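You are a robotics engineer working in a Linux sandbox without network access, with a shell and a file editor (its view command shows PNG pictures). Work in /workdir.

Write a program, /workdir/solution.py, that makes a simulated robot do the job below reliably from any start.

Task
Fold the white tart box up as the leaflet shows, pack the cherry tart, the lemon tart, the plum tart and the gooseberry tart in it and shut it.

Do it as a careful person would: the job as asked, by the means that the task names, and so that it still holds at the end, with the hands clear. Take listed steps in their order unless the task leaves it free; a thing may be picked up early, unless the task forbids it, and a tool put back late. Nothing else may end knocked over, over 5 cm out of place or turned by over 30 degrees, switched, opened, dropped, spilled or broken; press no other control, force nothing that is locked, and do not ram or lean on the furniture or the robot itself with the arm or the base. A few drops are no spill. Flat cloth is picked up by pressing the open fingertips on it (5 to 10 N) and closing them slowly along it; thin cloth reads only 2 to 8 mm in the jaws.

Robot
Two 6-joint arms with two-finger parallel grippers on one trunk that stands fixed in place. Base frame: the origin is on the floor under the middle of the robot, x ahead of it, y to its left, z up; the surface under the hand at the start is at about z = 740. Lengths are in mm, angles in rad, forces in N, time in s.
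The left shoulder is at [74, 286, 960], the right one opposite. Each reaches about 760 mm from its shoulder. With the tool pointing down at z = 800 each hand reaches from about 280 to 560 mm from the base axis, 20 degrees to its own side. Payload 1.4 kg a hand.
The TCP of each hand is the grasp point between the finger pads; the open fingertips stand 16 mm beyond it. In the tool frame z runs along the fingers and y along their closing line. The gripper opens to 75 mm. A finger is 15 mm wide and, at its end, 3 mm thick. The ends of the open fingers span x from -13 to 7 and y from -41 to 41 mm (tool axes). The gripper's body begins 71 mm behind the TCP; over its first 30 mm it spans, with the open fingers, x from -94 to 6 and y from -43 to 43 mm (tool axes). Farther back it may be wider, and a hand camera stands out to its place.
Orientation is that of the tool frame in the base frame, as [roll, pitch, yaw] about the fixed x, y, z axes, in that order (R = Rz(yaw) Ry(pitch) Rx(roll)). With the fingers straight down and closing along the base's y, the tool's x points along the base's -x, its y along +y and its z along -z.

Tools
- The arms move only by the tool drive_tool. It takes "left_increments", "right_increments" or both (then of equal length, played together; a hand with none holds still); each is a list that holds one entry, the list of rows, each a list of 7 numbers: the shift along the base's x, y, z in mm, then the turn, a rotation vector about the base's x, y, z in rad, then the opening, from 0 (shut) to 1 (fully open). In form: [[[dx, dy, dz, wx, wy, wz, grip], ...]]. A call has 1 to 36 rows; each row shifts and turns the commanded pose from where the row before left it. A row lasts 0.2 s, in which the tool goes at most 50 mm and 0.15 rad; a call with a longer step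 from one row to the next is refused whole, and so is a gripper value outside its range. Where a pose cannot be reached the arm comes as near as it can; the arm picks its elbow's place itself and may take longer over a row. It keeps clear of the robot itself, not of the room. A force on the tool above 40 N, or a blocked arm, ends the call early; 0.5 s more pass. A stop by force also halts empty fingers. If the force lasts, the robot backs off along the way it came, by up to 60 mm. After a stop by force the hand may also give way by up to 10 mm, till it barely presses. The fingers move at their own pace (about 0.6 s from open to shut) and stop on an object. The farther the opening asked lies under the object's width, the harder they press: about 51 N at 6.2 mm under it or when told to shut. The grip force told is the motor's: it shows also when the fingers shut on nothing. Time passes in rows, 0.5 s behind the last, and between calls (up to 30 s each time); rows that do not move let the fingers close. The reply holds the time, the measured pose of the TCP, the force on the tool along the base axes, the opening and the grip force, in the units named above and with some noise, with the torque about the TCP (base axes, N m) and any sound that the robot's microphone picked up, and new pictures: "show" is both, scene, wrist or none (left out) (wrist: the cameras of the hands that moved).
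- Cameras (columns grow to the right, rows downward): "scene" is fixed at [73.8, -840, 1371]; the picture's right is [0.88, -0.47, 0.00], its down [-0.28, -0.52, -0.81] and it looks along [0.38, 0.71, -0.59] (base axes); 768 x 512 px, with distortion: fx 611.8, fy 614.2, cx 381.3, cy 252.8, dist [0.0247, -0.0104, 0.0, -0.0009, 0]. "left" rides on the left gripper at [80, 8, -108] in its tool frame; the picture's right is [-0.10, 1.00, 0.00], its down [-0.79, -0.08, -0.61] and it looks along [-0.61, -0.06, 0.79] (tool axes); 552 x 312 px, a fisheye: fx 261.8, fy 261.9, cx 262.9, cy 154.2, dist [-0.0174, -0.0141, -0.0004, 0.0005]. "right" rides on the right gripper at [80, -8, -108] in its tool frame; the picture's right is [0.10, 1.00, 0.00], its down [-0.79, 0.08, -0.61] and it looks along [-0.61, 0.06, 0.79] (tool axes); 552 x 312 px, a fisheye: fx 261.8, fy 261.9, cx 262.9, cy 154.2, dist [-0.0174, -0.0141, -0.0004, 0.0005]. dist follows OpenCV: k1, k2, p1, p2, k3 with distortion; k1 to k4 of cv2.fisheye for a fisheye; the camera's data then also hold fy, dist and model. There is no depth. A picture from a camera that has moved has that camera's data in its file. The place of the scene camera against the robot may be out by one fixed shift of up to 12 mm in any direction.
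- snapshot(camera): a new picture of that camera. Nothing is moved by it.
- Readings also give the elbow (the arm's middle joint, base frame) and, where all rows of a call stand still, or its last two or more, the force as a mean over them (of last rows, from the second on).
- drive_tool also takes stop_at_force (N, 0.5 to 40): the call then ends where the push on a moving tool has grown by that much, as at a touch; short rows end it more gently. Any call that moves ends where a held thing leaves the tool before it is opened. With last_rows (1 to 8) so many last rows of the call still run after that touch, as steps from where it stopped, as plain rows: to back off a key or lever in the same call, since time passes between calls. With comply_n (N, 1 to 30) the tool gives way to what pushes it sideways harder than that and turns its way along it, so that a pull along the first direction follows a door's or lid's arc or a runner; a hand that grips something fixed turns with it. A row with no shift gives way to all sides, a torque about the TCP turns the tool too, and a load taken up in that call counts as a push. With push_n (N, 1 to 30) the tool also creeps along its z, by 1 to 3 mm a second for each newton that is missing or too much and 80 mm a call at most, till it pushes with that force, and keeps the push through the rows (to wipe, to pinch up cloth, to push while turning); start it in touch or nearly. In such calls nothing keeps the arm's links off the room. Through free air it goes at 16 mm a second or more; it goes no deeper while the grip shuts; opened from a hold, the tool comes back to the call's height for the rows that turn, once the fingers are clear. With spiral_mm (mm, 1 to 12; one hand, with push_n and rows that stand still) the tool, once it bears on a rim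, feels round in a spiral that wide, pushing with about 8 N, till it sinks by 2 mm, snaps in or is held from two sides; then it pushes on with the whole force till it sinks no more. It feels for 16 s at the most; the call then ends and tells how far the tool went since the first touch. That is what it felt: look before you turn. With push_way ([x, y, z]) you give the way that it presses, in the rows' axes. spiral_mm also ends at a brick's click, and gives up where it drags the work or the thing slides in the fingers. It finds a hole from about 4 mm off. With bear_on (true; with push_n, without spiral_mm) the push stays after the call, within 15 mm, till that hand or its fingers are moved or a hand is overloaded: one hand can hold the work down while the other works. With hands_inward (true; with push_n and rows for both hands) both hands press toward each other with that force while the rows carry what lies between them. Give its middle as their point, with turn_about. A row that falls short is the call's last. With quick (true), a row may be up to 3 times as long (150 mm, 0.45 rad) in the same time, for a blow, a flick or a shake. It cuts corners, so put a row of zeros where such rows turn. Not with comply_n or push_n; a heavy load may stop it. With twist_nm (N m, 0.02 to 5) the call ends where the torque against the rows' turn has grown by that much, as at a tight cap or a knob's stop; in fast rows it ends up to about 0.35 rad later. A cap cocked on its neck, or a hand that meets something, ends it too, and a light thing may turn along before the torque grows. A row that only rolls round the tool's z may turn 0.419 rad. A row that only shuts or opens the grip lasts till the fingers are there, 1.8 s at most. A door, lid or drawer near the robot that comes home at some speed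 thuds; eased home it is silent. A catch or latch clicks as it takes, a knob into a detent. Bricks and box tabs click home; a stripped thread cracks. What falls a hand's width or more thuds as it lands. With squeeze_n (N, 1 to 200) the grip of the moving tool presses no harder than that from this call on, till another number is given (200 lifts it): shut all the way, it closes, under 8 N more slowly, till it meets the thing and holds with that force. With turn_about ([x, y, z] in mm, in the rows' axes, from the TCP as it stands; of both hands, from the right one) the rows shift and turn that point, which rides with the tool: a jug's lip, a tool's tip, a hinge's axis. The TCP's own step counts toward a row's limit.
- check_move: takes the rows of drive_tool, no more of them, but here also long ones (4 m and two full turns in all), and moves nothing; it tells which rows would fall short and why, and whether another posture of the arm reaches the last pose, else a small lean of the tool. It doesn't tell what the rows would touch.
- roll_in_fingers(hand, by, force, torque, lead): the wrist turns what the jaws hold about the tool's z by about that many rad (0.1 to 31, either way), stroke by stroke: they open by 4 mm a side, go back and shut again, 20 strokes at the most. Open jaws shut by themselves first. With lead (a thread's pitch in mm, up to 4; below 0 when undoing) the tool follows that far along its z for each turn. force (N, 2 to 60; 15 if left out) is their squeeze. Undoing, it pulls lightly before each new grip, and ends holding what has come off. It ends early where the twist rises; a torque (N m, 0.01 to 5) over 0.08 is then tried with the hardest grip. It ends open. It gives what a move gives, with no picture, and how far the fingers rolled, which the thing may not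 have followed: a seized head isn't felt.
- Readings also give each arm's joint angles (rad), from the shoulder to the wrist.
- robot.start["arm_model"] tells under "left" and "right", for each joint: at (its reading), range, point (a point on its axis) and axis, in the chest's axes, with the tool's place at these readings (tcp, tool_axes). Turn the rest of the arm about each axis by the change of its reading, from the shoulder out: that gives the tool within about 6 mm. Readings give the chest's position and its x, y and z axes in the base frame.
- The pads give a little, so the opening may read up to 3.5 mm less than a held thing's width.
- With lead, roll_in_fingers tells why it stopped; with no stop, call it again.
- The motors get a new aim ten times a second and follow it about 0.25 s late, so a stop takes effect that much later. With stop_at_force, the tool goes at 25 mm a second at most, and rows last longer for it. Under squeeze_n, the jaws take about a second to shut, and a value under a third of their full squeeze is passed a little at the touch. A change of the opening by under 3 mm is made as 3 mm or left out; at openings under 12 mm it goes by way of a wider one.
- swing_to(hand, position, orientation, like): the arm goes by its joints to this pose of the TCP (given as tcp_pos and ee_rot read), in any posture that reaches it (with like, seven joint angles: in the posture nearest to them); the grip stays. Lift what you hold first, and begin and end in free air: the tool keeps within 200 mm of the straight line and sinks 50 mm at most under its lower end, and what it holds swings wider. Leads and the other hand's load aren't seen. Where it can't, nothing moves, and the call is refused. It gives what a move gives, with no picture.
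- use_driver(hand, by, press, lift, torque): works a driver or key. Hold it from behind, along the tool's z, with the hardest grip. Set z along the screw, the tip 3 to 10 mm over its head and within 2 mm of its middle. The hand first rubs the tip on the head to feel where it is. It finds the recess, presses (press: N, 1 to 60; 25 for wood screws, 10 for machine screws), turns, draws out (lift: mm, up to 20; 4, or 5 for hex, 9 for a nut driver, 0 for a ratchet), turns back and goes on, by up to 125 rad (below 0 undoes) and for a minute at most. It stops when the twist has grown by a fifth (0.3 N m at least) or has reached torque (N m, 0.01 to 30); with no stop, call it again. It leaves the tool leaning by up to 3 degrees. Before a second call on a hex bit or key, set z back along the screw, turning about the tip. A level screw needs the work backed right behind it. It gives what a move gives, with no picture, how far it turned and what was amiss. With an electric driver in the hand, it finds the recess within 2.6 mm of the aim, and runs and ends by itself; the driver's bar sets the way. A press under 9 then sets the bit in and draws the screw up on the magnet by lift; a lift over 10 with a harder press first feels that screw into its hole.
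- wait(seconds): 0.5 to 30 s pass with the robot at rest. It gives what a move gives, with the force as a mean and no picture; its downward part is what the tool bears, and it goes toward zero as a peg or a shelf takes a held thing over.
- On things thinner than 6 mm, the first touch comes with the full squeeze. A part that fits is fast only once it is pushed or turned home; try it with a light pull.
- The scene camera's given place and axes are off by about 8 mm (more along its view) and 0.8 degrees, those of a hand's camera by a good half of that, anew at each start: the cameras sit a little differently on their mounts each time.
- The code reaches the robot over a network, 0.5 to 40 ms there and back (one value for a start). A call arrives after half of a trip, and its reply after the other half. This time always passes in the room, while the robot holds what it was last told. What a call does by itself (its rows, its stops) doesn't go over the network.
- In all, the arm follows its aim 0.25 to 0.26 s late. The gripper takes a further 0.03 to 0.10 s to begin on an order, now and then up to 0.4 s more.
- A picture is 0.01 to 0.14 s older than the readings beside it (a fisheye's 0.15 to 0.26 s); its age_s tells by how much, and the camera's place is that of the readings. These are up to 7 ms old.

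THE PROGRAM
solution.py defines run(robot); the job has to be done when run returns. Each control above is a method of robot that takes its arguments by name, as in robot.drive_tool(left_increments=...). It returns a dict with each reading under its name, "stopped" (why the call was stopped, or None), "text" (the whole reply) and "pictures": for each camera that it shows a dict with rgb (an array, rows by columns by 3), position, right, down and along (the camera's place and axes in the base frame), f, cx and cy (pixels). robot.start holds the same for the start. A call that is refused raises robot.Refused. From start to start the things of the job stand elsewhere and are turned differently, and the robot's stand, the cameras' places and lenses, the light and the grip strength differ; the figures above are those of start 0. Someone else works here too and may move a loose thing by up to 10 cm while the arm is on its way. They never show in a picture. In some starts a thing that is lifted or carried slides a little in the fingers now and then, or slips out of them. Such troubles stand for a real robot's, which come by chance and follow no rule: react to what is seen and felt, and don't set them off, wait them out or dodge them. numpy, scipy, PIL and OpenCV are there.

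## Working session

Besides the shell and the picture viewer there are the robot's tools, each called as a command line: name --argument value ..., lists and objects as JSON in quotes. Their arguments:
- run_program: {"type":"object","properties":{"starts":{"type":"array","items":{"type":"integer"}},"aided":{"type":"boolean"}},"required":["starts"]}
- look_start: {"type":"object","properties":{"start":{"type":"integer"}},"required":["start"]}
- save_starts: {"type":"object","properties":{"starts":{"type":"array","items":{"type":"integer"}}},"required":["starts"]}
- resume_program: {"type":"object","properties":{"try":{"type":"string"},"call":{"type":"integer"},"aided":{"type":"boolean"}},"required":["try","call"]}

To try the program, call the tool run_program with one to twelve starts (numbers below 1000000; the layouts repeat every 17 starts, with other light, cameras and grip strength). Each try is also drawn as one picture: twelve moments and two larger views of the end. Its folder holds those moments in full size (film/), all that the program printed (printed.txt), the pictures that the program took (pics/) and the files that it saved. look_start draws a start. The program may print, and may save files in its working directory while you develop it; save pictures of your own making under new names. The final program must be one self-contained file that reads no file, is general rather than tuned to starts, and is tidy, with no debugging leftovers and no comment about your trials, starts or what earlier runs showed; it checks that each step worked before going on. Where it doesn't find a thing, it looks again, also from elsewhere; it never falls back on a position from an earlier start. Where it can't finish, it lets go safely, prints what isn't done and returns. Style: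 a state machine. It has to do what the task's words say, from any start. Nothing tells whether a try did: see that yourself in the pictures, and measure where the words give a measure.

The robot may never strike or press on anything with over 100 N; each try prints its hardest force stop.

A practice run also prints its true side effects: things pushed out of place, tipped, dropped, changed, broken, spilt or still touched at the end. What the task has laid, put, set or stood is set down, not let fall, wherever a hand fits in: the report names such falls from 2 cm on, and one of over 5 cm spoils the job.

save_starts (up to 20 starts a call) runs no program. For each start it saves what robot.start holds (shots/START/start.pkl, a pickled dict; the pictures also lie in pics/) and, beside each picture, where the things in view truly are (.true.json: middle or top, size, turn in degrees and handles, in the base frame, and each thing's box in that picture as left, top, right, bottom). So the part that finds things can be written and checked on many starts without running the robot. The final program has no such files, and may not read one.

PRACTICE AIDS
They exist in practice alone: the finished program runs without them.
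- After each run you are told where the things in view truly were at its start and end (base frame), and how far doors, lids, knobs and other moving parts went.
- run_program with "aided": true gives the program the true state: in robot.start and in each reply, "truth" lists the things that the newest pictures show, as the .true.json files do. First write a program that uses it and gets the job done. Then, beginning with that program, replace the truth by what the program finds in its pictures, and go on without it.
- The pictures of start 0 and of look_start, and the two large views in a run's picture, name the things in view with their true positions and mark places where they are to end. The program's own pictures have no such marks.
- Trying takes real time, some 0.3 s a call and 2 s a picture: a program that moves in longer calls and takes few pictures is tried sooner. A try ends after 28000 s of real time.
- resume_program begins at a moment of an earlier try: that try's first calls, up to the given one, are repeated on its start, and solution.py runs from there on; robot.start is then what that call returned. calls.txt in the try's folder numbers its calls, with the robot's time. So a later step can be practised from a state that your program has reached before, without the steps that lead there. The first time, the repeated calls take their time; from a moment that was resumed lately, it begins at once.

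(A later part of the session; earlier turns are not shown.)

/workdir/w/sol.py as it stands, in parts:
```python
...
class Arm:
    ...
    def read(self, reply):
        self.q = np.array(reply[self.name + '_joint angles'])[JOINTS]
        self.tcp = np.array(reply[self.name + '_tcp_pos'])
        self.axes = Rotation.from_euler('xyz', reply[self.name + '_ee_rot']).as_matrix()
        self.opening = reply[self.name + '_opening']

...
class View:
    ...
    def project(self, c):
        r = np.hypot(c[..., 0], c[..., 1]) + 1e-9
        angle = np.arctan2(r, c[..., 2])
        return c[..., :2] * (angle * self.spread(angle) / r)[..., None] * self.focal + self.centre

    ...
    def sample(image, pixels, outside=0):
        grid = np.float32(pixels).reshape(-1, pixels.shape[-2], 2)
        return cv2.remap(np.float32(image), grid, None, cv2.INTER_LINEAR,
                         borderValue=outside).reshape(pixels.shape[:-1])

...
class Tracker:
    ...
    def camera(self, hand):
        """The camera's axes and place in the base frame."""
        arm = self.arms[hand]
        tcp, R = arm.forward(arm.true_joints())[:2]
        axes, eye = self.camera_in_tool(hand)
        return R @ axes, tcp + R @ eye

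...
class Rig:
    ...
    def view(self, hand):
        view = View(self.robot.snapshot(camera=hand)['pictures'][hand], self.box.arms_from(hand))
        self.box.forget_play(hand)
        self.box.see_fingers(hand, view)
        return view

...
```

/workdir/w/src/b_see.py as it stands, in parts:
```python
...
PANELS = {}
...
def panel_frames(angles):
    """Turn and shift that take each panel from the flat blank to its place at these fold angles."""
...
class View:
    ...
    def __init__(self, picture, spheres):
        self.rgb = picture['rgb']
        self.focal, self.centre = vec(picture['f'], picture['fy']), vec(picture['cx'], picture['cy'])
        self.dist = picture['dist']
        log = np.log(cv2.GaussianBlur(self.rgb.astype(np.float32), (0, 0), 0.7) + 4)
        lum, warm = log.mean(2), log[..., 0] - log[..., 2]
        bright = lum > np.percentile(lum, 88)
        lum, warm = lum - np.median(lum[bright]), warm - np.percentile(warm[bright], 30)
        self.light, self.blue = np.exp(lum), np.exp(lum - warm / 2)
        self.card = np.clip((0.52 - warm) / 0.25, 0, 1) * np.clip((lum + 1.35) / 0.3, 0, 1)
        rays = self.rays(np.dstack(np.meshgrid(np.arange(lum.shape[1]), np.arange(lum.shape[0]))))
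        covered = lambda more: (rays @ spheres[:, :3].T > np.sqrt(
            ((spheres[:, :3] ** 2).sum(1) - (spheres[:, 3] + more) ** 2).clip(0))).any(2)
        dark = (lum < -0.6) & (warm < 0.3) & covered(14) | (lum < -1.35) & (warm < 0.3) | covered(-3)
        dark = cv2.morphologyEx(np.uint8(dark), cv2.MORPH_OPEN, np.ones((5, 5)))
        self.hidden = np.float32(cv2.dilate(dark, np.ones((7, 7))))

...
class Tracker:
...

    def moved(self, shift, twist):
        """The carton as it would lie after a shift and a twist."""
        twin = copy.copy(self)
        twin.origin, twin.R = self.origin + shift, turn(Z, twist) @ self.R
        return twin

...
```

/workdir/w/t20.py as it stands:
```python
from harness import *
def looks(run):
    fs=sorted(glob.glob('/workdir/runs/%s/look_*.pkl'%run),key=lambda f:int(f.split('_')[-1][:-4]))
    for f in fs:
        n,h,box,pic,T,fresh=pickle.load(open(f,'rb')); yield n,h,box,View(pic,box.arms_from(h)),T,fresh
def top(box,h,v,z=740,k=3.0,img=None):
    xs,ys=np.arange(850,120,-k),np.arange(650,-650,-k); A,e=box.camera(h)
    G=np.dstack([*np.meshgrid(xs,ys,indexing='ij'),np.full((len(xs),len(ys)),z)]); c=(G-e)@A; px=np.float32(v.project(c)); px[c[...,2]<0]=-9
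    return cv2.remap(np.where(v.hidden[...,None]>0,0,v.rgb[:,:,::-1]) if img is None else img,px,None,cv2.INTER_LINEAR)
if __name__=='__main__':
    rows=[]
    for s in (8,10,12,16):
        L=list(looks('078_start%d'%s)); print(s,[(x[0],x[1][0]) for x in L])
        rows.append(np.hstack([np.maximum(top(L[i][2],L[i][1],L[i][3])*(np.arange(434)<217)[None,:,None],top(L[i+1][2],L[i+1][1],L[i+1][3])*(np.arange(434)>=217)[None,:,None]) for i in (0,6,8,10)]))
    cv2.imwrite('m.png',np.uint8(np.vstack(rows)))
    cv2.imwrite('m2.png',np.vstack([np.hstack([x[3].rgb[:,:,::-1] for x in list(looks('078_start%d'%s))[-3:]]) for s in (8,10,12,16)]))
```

View /workdir/w/m.png

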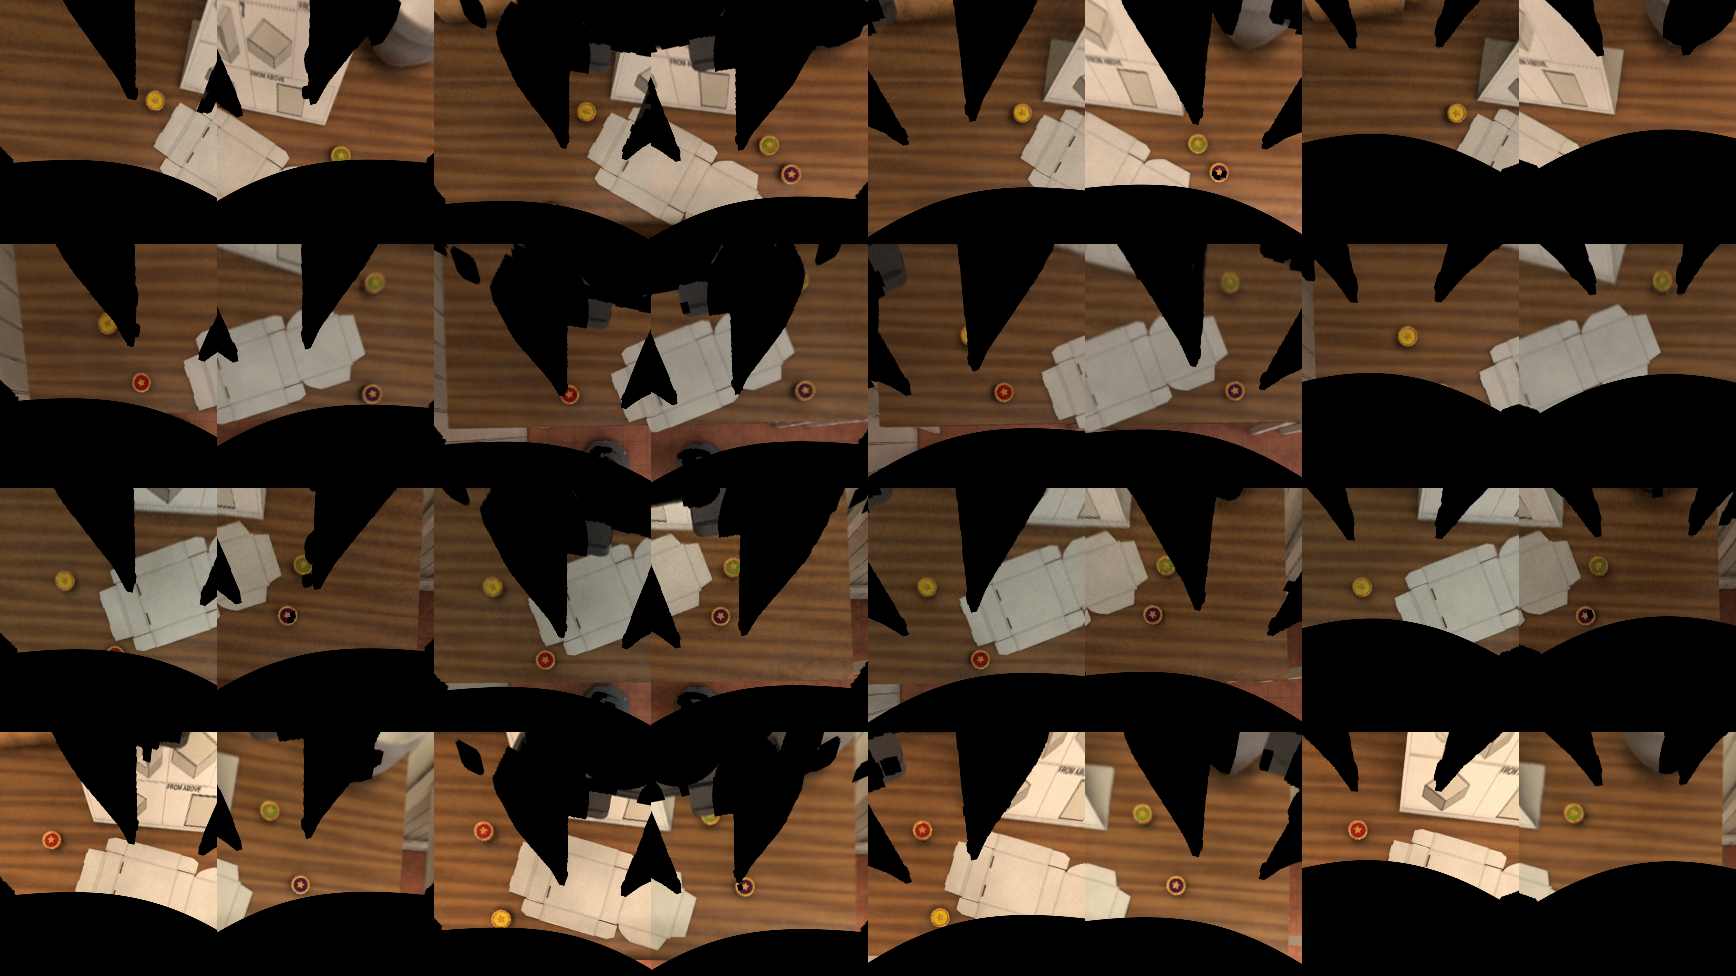

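View /workdir/w/m2.png

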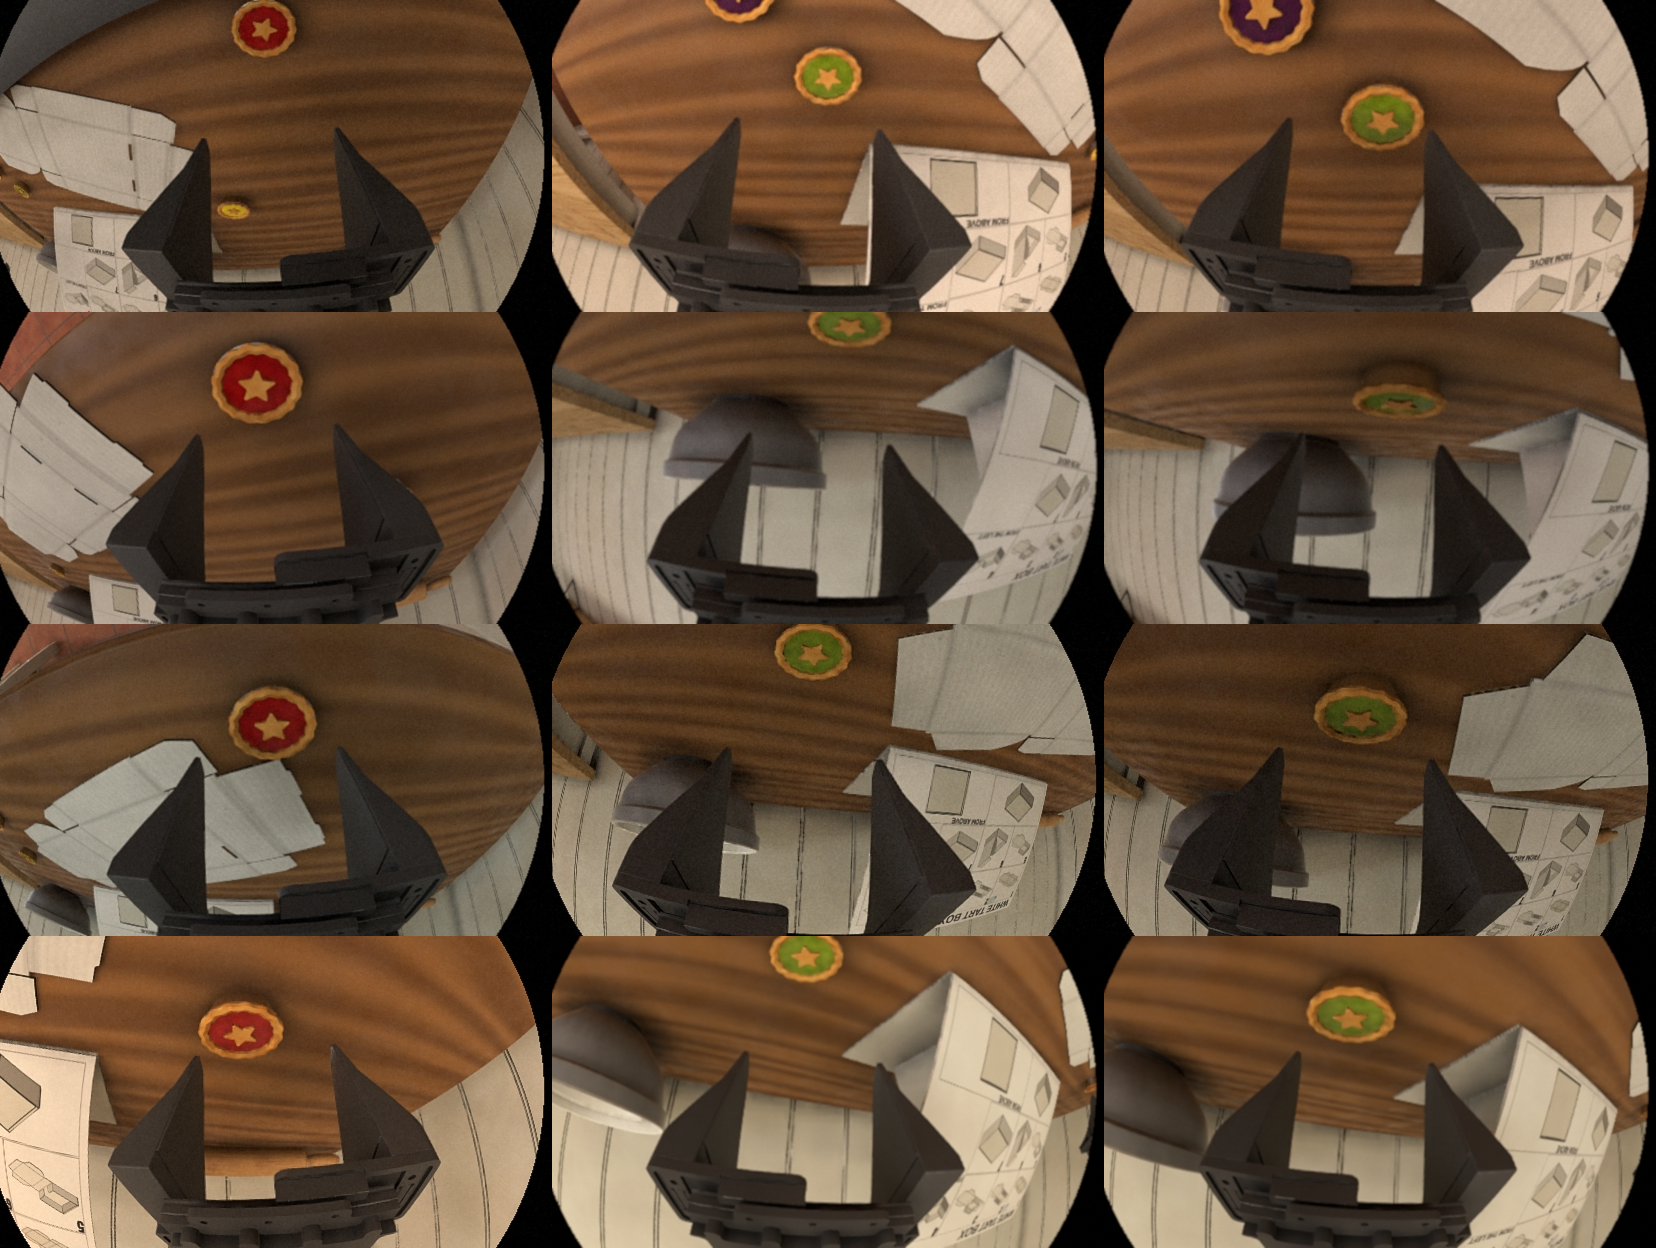

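```bash
cd /workdir/w; cat > t21.py <<'E'
from t20 import *
np.set_printoptions(precision=2)
P={}; ims=[]
for s in (8,10,12,16):
    for n,h,box,v,T,fresh in looks('078_start%d'%s):
        L=np.log(cv2.GaussianBlur(v.rgb.astype(np.float32),(0,0),0.7)+4); ab=np.dstack([L[...,0]-L[...,1],L[...,1]-L[...,2],L.mean(2)])
        wood=(v.card<0.05)&(v.hidden==0)&(L.mean(2)>3); ref=np.median(ab[wood],0); ab-=ref
        A,e=box.camera(h)
        if n<6: print(s,h,'ref',ref,'card',np.median(ab[v.card>0.9],0),'woodsd',ab[wood].std(0))
        for k,t in T.items():
            if not k.endswith(' tart'): continue
            g=np.arange(-50,50.1,1.0); G=np.dstack([*np.meshgrid(g,g,indexing='ij'),0*g+0*g[:,None]+8])+t['centre']; c=(G-e)@A; px=np.float32(v.project(c))
            if v.sample(v.hidden,px,1)[30:70,30:70].mean()>(0.45 if k[0]=='p' else 0.05) or px[20:80,20:80,1].min()<0: continue
            im=cv2.remap(ab,px,None,cv2.INTER_LINEAR); r=np.hypot(*np.meshgrid(g[20:-20],g[20:-20]))
            d={'c':im[...,0],'p':-im[...,1],'g':-im[...,0],'l':im[...,1]}[k[0]]; K=np.float32((r>10)&(r<19)); K=K/K.sum(); K2=np.float32((r>22)&(r<29)); sc=cv2.matchTemplate(d,K-K2/K2.sum(),cv2.TM_CCORR); i,j=np.unravel_index(sc.argmax(),sc.shape)
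            sub=im[i:i+61,j:j+61]; prof=np.array([np.median(sub[(r>=a)&(r<a+2)],0) for a in range(0,32,2)])
            P.setdefault(k,[]).append((s,h,n,np.linalg.norm(c[50,50]),prof))
            if np.linalg.norm(c[50,50])<240: ims.append(cv2.resize(cv2.remap(v.rgb[:,:,::-1],px,None,cv2.INTER_LINEAR)[i:i+61,j:j+61],None,fx=3,fy=3))
for k,v in P.items():
    a=np.array([x[4] for x in v]); print(k,len(v),'fill',a[:,7].mean(0),'min',a[:,7].min(0),'max',a[:,7].max(0),'rim',a[:,11].mean(0),a[:,11].std(0))
    near=np.array([x[4] for x in v if x[3]<260] or [v[0][4]]).mean(0); print(near.T)
cv2.imwrite('m.png',np.vstack([np.hstack(ims[i:i+7]) for i in range(0,len(ims)-6,7)]))
E
python t21.py
```

```text
8 left ref [0.41 0.52 4.18] card [-0.31 -0.39  0.96] woodsd [0.03 0.11 0.19]
8 right ref [0.44 0.53 4.26] card [-0.31 -0.39  0.85] woodsd [0.05 0.11 0.2 ]
10 left ref [0.4  0.46 4.15] card [-0.31 -0.35  0.73] woodsd [0.12 0.11 0.2 ]
10 right ref [0.37 0.45 4.13] card [-0.31 -0.36  0.83] woodsd [0.07 0.09 0.17]
12 left ref [0.33 0.45 4.22] card [-0.3  -0.35  0.77] woodsd [0.07 0.1  0.19]
12 right ref [0.39 0.5  4.05] card [-0.3  -0.36  0.72] woodsd [0.07 0.11 0.15]
16 left ref [0.45 0.56 4.49] card [-0.31 -0.38  0.8 ] woodsd [0.06 0.07 0.18]
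16 right ref [0.41 0.54 4.41] card [-0.31 -0.37  0.76] woodsd [0.05 0.1  0.16]
lemon tart 27 fill [-0.13  0.75  0.27] min [-0.2   0.02 -0.39] max [0.04 1.16 0.52] rim [-0.03  0.35  0.21] [0.02 0.1  0.16]
[[ 0.   -0.01 -0.04 -0.11 -0.16 -0.18 -0.19 -0.18 -0.18 -0.16 -0.08 -0.03 -0.01  0.02  0.02  0.01]
 [ 0.39  0.42  0.57  0.76  0.93  1.08  1.13  1.05  1.02  0.93  0.72  0.42  0.2   0.16  0.1   0.04]
 [ 0.4   0.4   0.39  0.41  0.4   0.37  0.36  0.38  0.37  0.36  0.37  0.36  0.28  0.13 -0.11 -0.19]]
plum tart 26 fill [ 0.31 -0.64 -0.3 ] min [-0.06 -1.15 -0.68] max [ 0.62 -0.08  0.4 ] rim [0.01 0.06 0.23] [0.03 0.08 0.14]
[[-0.04 -0.04 -0.04 -0.05 -0.05 -0.05 -0.05 -0.05 -0.05 -0.04 -0.04 -0.03 -0.03 -0.03 -0.03 -0.03]
 [-0.13 -0.13 -0.13 -0.14 -0.14 -0.14 -0.14 -0.14 -0.13 -0.12 -0.11 -0.11 -0.1  -0.09 -0.08 -0.08]
 [ 0.41  0.41  0.41  0.41  0.42  0.41  0.41  0.4   0.4   0.39  0.39  0.39  0.4   0.42  0.43  0.42]]
gooseberry tart 40 fill [-0.3   0.5   0.12] min [-0.49 -0.39 -0.14] max [-0.    1.02  1.  ] rim [-0.07  0.2   0.26] [0.06 0.17 0.18]
[[ 0.02  0.01 -0.   -0.04 -0.2  -0.39 -0.45 -0.46 -0.44 -0.33 -0.09  0.    0.01  0.02  0.02  0.01]
 [ 0.26  0.25  0.25  0.3   0.5   0.6   0.64  0.67  0.67  0.61  0.42  0.28  0.23  0.19  0.13  0.06]
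 [ 0.31  0.33  0.33  0.23  0.06  0.02 -0.01 -0.03 -0.04 -0.03  0.1   0.28  0.3   0.14 -0.13 -0.21]]
cherry tart 27 fill [ 0.83 -0.11 -0.37] min [-0.01 -0.38 -0.68] max [1.58 0.22 0.07] rim [0.06 0.16 0.21] [0.03 0.08 0.19]
[[ 0.02  0.02  0.03  0.1   0.54  1.15  1.31  1.35  1.35  1.14  0.33  0.05  0.02  0.02  0.02  0.  ]
 [ 0.26  0.25  0.24  0.22  0.16 -0.11 -0.32 -0.35 -0.33 -0.1   0.21  0.24  0.23  0.17  0.09  0.02]
 [ 0.45  0.45  0.44  0.35 -0.18 -0.52 -0.57 -0.59 -0.61 -0.6  -0.07  0.32  0.41  0.24 -0.11 -0.18]]
```

View /workdir/w/m.png

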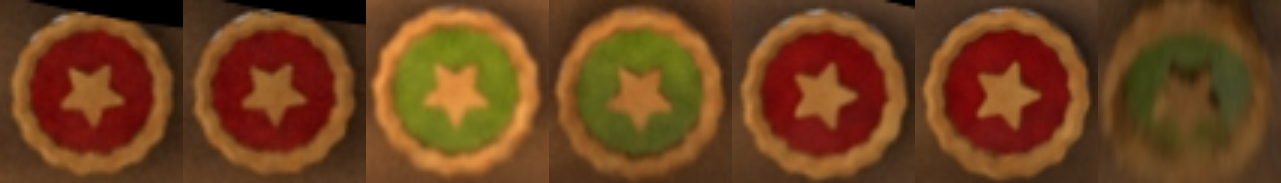

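```bash
cd /workdir/w; python - <<'E'
p='src/b_see.py'; s=open(p).read()
s=s.replace("""        lum, warm = log.mean(2), log[..., 0] - log[..., 2]
        bright = lum > np.percentile(lum, 88)
        lum, warm = lum - np.median(lum[bright]), warm - np.percentile(warm[bright], 30)
""","""        self.tint = log[..., :2] - log[..., 1:]
        lum, warm, red = log.mean(2), self.tint.sum(2), self.tint[..., 0]
        bright = lum > np.percentile(lum, 88)
        lum = lum - np.median(lum[bright])
        warm, red = (a - np.percentile(a[bright], 30) for a in (warm, red))
""")
s=s.replace("""        dark = (lum < -0.6) & (warm < 0.3) & covered(14) | (lum < -1.35) & (warm < 0.3) | covered(-3)
""","""        dark = ((lum < -0.6) & covered(14) | (lum < -1.35)) & (warm < 0.3) & (red < 0.4) | covered(-3)
""")
open(p,'w').write(s)
E
cat > src/b_table.py <<'E'


# ---------------------------------------------------------------- the table and the tarts

# Tints are the logarithms of red over green and of green over blue. These are taken from the table's wood.
PASTRY = vec(0.01, 0.2)
FILLINGS = {'cherry': vec(1.2, -0.3), 'lemon': vec(-0.16, 0.95), 'plum': vec(0.45, -0.75), 'gooseberry': vec(-0.42, 0.6)}
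TART_RADIUS, TART_HEIGHT, FILLING_HEIGHT = 26.5, 20.0, 17.5
CELL = 6.0


def grid(xs, ys, z):
    return np.dstack([*np.meshgrid(xs, ys, indexing='ij'), np.full((len(xs), len(ys)), z)])


def ring(inner, outer, step):
    side = np.arange(-round(30 / step), round(30 / step) + 1) * step
    r = np.hypot(side, side[:, None])
    weight = np.clip((np.minimum(r - inner, outer - r)) / step + 0.5, 0, 1)
    return np.float32(weight / weight.sum())


class Table:
    """What the cameras have shown of the table: bare wood, white things beside the carton, and the tarts' feet."""

    def __init__(self, box):
        self.box = box
        self.cells = grid(np.arange(170, 830, CELL), np.arange(-660, 661, CELL), TABLE)
        self.seen, self.bare, self.white = np.zeros((3, *self.cells.shape[:2]), bool)
        self.wood = {}
        self.tarts = {}

    def tint(self, hand, view):
        if hand not in self.wood:
            self.wood[hand] = np.median(view.tint[(view.card < 0.05) & (view.hidden == 0)], 0)
        return view.tint - self.wood[hand]

    def pixels(self, hand, view, spots):
        axes, eye = self.box.camera(hand)
        return view.project((spots - eye) @ axes)

    def chart(self, hand, view):
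        pixels, tint = self.pixels(hand, view, self.cells), self.tint(hand, view)
        clear = view.sample(view.hidden, pixels, 1) < 0.1
        red, yellow = (view.sample(cv2.blur(tint[..., k], (3, 3)), pixels) for k in (0, 1))
        carton = np.zeros(clear.shape, np.uint8)
        for outline in self.box.outlines():
            cv2.fillConvexPoly(carton, np.int32((outline - self.cells[0, 0])[:, 1::-1] / CELL + 0.5), 1)
        clear &= cv2.dilate(carton, np.ones((7, 7))) == 0
        self.seen |= clear
        self.bare |= clear & (np.abs(red - 0.8 * yellow) < 0.2) & (red + yellow > -0.4)
        self.white |= cv2.morphologyEx(np.uint8(clear & (view.sample(view.card, pixels) > 0.7)),
                                       cv2.MORPH_OPEN, np.ones((3, 3))) > 0

    def near_edge(self):
        middle = np.abs(self.cells[0, :, 1]) < 420
        seen, bare = self.seen[:, middle].sum(1), self.bare[:, middle].sum(1)
        x = self.cells[:, 0, 0]
        return x[(bare < 0.5 * seen) & (seen > 25) & (x < 420)].max(initial=x[0])

    def leaflet(self):
        return self.cells[self.white & (self.cells[..., 0] > 450) & (np.abs(self.cells[..., 1]) < 450)]

    def free_spots(self, margin):
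        bare = cv2.morphologyEx(np.uint8(self.bare), cv2.MORPH_CLOSE, np.ones((11, 11))) & ~self.white
        bare[self.cells[..., 0] <= self.near_edge()] = 0
        return self.cells[cv2.distanceTransform(np.pad(bare, 1), cv2.DIST_L2, 5)[1:-1, 1:-1] * CELL > margin]

    def match(self, hand, view, name, around, reach):
        """The foot of the best likeness of a tart within reach of a place and at its height, and how good it is."""
        step = 1.5 if reach < 200 else 2.5
        side = np.arange(-reach - 30, reach + 31, step)
        spots = grid(around[0] + side, around[1] + side, around[2] + FILLING_HEIGHT)
        pixels, tint = self.pixels(hand, view, spots), self.tint(hand, view) - PASTRY
        colour = FILLINGS[name] - PASTRY
        along, aside = (tint @ (c / (colour @ colour)) for c in (colour, colour[::-1] * (1, -1)))
        filling = view.sample(np.clip((along - 1.5 * np.abs(aside) - 0.15) / 0.45, 0, 1), pixels)
        pastry = view.sample((np.abs(tint[..., 0]) < 0.25) & (tint[..., 1] > -0.3), pixels)
        mean = lambda image, *radii: cv2.filter2D(image, -1, ring(*radii, step), borderType=cv2.BORDER_CONSTANT)
        score = ((mean(filling, 11, 20) - mean(filling, 20.5, 29) - 0.3 * mean(filling, -9, 4))
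                 * (2 * mean(pastry, 21.5, 25)).clip(0, 1))
        best = np.unravel_index(np.argmax(score), score.shape)
        return spots[best] - FILLING_HEIGHT * Z, score[best]
E
python - <<'E'
p='/workdir/w/src/b_see.py'; s=open(p).read()
s=s.replace("""    def moved(self, shift, twist):""","""    def outlines(self):
        return [self.origin + (p.outline @ R.T + t) @ self.R.T
                for p, R, t in zip(PANELS.values(), *panel_frames(self.angles))]

    def moved(self, shift, twist):""")
open(p,'w').write(s)
E
cat > t22.py <<'E'
from t20 import *
rows=[]
for s in (8,10,12,16):
    tb=None
    for i,(n,h,box,v,T,fresh) in enumerate(looks('078_start%d'%s)):
        tb=tb or Table(box); tb.box=box
        if 6<=i<12: tb.chart(h,v)
        o=''; t0=time.time()
        for k in FILLINGS:
            at,sc=tb.match(h,v,k,vec(480,0,740),600); d=(at-T[k+' tart']['centre'])[:2]
            o+='  %s %.2f %s'%(k[0],sc,'(%+3.0f %+3.0f)'%tuple(d) if np.hypot(*d)<40 else '  WRONG  ' if sc>0.1 else '    -    ')
        print(s,n,h[0],o,'%.1fs'%(time.time()-t0))
    print('edge',tb.near_edge())
    im=np.uint8(np.dstack([tb.white*255,tb.bare*120,tb.seen*120]))
    f=tb.free_spots(55); ij=np.int32((f-tb.cells[0,0])/CELL+.5); im[ij[:,0],ij[:,1]]=(0,255,0)
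    rows.append(cv2.resize(im[::-1,::-1],None,fx=3,fy=3,interpolation=0))
cv2.imwrite('m.png',np.vstack([np.hstack(rows[:2]),np.hstack(rows[2:])]))
E
python t22.py
```

```text
8 4 l   c 0.00     -      l 0.76 (+24  +4)  p 0.30   WRONG    g 0.58   WRONG   0.2s
8 5 r   c 0.18 (+13  +6)  l 0.64 ( +2 -26)  p 0.10     -      g 0.79 (-20 -12) 0.2s
8 12 r   c 0.00     -      l 0.24   WRONG    p 0.31 ( +2 -11)  g 0.78 ( +0  -8) 0.2s
8 16 r   c 0.00     -      l 0.18 (+10  +6)  p 0.45 ( +5  -4)  g 0.11   WRONG   0.2s
8 23 l   c 0.00     -      l 0.76 ( +4  +2)  p 0.20 (+15 -26)  g 0.74 (+16 -22) 0.2s
8 27 l   c 0.00     -      l 0.78 ( -8 +14)  p 0.22 ( +8  -8)  g 0.04     -     0.2s
8 32 l   c 0.00     -      l 0.83 (-10 +14)  p 0.39 ( +2  +9)  g 0.61 ( +3 +12) 0.2s
8 33 r   c 0.18 (-12  +2)  l 0.71   WRONG    p 0.85 ( +5  -1)  g 0.88 ( +6  +5) 0.2s
8 37 l   c 0.00     -      l 0.81 (-16 +16)  p 0.00     -      g 0.00     -     0.3s
8 38 r   c 0.02     -      l 0.66   WRONG    p 0.88 (+10  +9)  g 0.87 ( +8 +10) 0.2s
8 42 l   c 0.00     -      l 0.84 (-13 +16)  p 0.01     -      g 0.00     -     0.2s
8 43 r   c 0.00     -      l 0.22 ( -0 +32)  p 0.11   WRONG    g 0.11   WRONG   0.2s
8 47 l   c 0.83 (-12  +4)  l 0.68 (-13  +9)  p 0.02     -      g 0.23 ( -7 +25) 0.3s
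8 51 l   c 0.83 (-12  +6)  l 0.73 (-16 +12)  p 0.03     -      g 0.21 ( -7 +30) 0.3s
8 55 r   c 0.00     -      l 0.51   WRONG    p 0.22 (+15 +12)  g 0.87 (+13 +12) 0.2s
8 59 r   c 0.00     -      l 0.26   WRONG    p 0.58 (+15 +12)  g 0.87 (+13 +15) 0.2s
edge 170.0
10 4 l   c 0.76 (+18 -13)  l 0.71 (+28  -8)  p 0.33   WRONG    g 0.21   WRONG   0.2s
10 5 r   c 0.15 (+16  -6)  l 0.30   WRONG    p 0.83 (-12  -4)  g 0.64 (-10 -19) 0.3s
10 12 r   c 0.00     -      l 0.15 (+12 +18)  p 0.55 ( +1  +4)  g 0.07     -     0.2s
10 16 r   c 0.00     -      l 0.37   WRONG    p 0.06     -      g 0.61 ( +0 +14) 0.2s
10 24 l   c 0.31 ( -4 -28)  l 0.00     -      p 0.06     -      g 0.00     -     0.3s
10 28 l   c 0.16 ( -4 -18)  l 0.20 (+12 +10)  p 0.04     -      g 0.09     -     0.2s
10 33 l   c 0.69 (-20  +4)  l 0.03     -      p 0.24 ( -4  +6)  g 0.29 ( -4  +6) 0.2s
10 34 r   c 0.18 (-24  +4)  l 0.27 (-28  +5)  p 0.79 ( -4  -1)  g 0.12 (-17 -16) 0.2s
10 38 l   c 0.68 (-12 +12)  l 0.28 (-10 +20)  p 0.07     -      g 0.06     -     0.2s
10 39 r   c 0.00     -      l 0.18   WRONG    p 0.84 ( -6  +4)  g 0.59 (-12 +11) 0.2s
10 43 l   c 0.00     -      l 0.76 (-10  +8)  p 0.00     -      g 0.06 ( +3 +18) 0.2s
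10 44 r   c 0.00     -      l 0.25   WRONG    p 0.04     -      g 0.73 ( -7 +14) 0.2s
10 48 l   c 0.84 (-17  +2)  l 0.38 (-15 +10)  p 0.02     -      g 0.04 ( +8  -6) 0.2s
10 52 l   c 0.86 (-17  -0)  l 0.01     -      p 0.01     -      g 0.00 ( +0  -9) 0.2s
10 56 r   c 0.00     -      l 0.08     -      p 0.01     -      g 0.85 ( +0 +14) 0.2s
10 60 r   c 0.00     -      l 0.12   WRONG    p 0.02     -      g 0.43 ( +6 +14) 0.2s
edge 296.0
12 4 l   c 0.14 (+36 -10)  l 0.78 (+14 -14)  p 0.71 ( -4 -26)  g 0.63   WRONG   0.2s
12 5 r   c 0.26   WRONG    l 0.65   WRONG    p 0.88 ( -1  -4)  g 0.80 ( +2  -9) 0.2s
12 12 r   c 0.01     -      l 0.23   WRONG    p 0.86 ( +6  +9)  g 0.82 (+12  +4) 0.2s
12 16 r   c 0.10 ( -6  +2)  l 0.12 ( -4 +26)  p 0.04     -      g 0.03     -     0.2s
12 23 l   c 0.65 ( -2  -8)  l 0.00     -      p 0.03     -      g 0.00     -     0.2s
12 27 l   c 0.00     -      l 0.62 ( -6  +6)  p 0.03     -      g 0.50 ( +2  +1) 0.2s
12 32 l   c 0.77 ( -6  +2)  l 0.76 ( -6  +4)  p 0.63 ( -4  -1)  g 0.57 ( -6  +4) 0.2s
12 33 r   c 0.24 (-12  -0)  l 0.26   WRONG    p 0.86 ( -6  +2)  g 0.83 ( -8  +4) 0.2s
12 37 l   c 0.78 ( -6 +10)  l 0.78 ( -8 +14)  p 0.11   WRONG    g 0.00     -     0.2s
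12 38 r   c 0.00     -      l 0.34   WRONG    p 0.84 ( -1  -4)  g 0.79 ( -3  -4) 0.2s
12 42 l   c 0.00     -      l 0.83 ( -6  +9)  p 0.02     -      g 0.36 ( -3 +24) 0.2s
12 43 r   c 0.01     -      l 0.56   WRONG    p 0.87 ( -1  -1)  g 0.81 ( -3  -2) 0.2s
12 47 l   c 0.86 ( -4  +4)  l 0.03     -      p 0.14 ( +2 +12)  g 0.14 ( -3 +18) 0.2s
12 51 l   c 0.86 ( -4  +4)  l 0.03     -      p 0.06     -      g 0.02 (-16 +34) 0.2s
12 55 r   c 0.00     -      l 0.44   WRONG    p 0.05     -      g 0.90 ( -3  +1) 0.2s
12 59 r   c 0.00     -      l 0.11   WRONG    p 0.03     -      g 0.83 ( -3  +1) 0.2s
edge 260.0
16 4 l   c 0.43 (-20 -10)  l 0.26   WRONG    p 0.64 (-16  +2)  g 0.59 (-23 +12) 0.2s
16 5 r   c 0.00     -      l 0.22   WRONG    p 0.81 ( -3 +15)  g 0.84 ( +2  +4) 0.2s
16 12 r   c 0.00     -      l 0.00     -      p 0.06     -      g 0.00     -     0.2s
16 16 r   c 0.00 ( -7  +8)  l 0.32 (-12 +12)  p 0.09 (-13  -2)  g 0.20 (-13  -1) 0.2s
16 23 l   c 0.06 (-34  +6)  l 0.84 ( -5  -6)  p 0.06     -      g 0.52 (-10  -1) 0.2s
16 27 l   c 0.32 ( +0 -10)  l 0.00     -      p 0.09 ( -8 -25)  g 0.00     -     0.2s
16 32 l   c 0.46 ( +3  -4)  l 0.76 ( -2  -0)  p 0.55 (-13 -10)  g 0.36 (-10 -11) 0.2s
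16 33 r   c 0.01 (-12 -32)  l 0.21 ( -5  -3)  p 0.85 (-13 -12)  g 0.37 (-13 -16) 0.2s
16 37 l   c 0.55 ( +6 -10)  l 0.82 ( +2  -6)  p 0.01     -      g 0.32 (-10  -4) 0.2s
16 38 r   c 0.00     -      l 0.15   WRONG    p 0.81 (-10 -12)  g 0.78 (-10 -18) 0.2s
16 42 l   c 0.73 ( +8 -14)  l 0.12   WRONG    p 0.00     -      g 0.54 ( -6 -18) 0.2s
16 43 r   c 0.00     -      l 0.23   WRONG    p 0.08     -      g 0.80 ( -6 -14) 0.2s
16 47 l   c 0.88 (+10 -12)  l 0.00     -      p 0.02     -      g 0.00     -     0.3s
16 51 l   c 0.68 (+16 -10)  l 0.00     -      p 0.01     -      g 0.00     -     0.2s
16 55 r   c 0.02 ( +0  -4)  l 0.13   WRONG    p 0.05     -      g 0.90 ( -6 -11) 0.2s
16 59 r   c 0.00     -      l 0.04     -      p 0.05     -      g 0.88 ( -6 -11) 0.3s
edge 170.0
```

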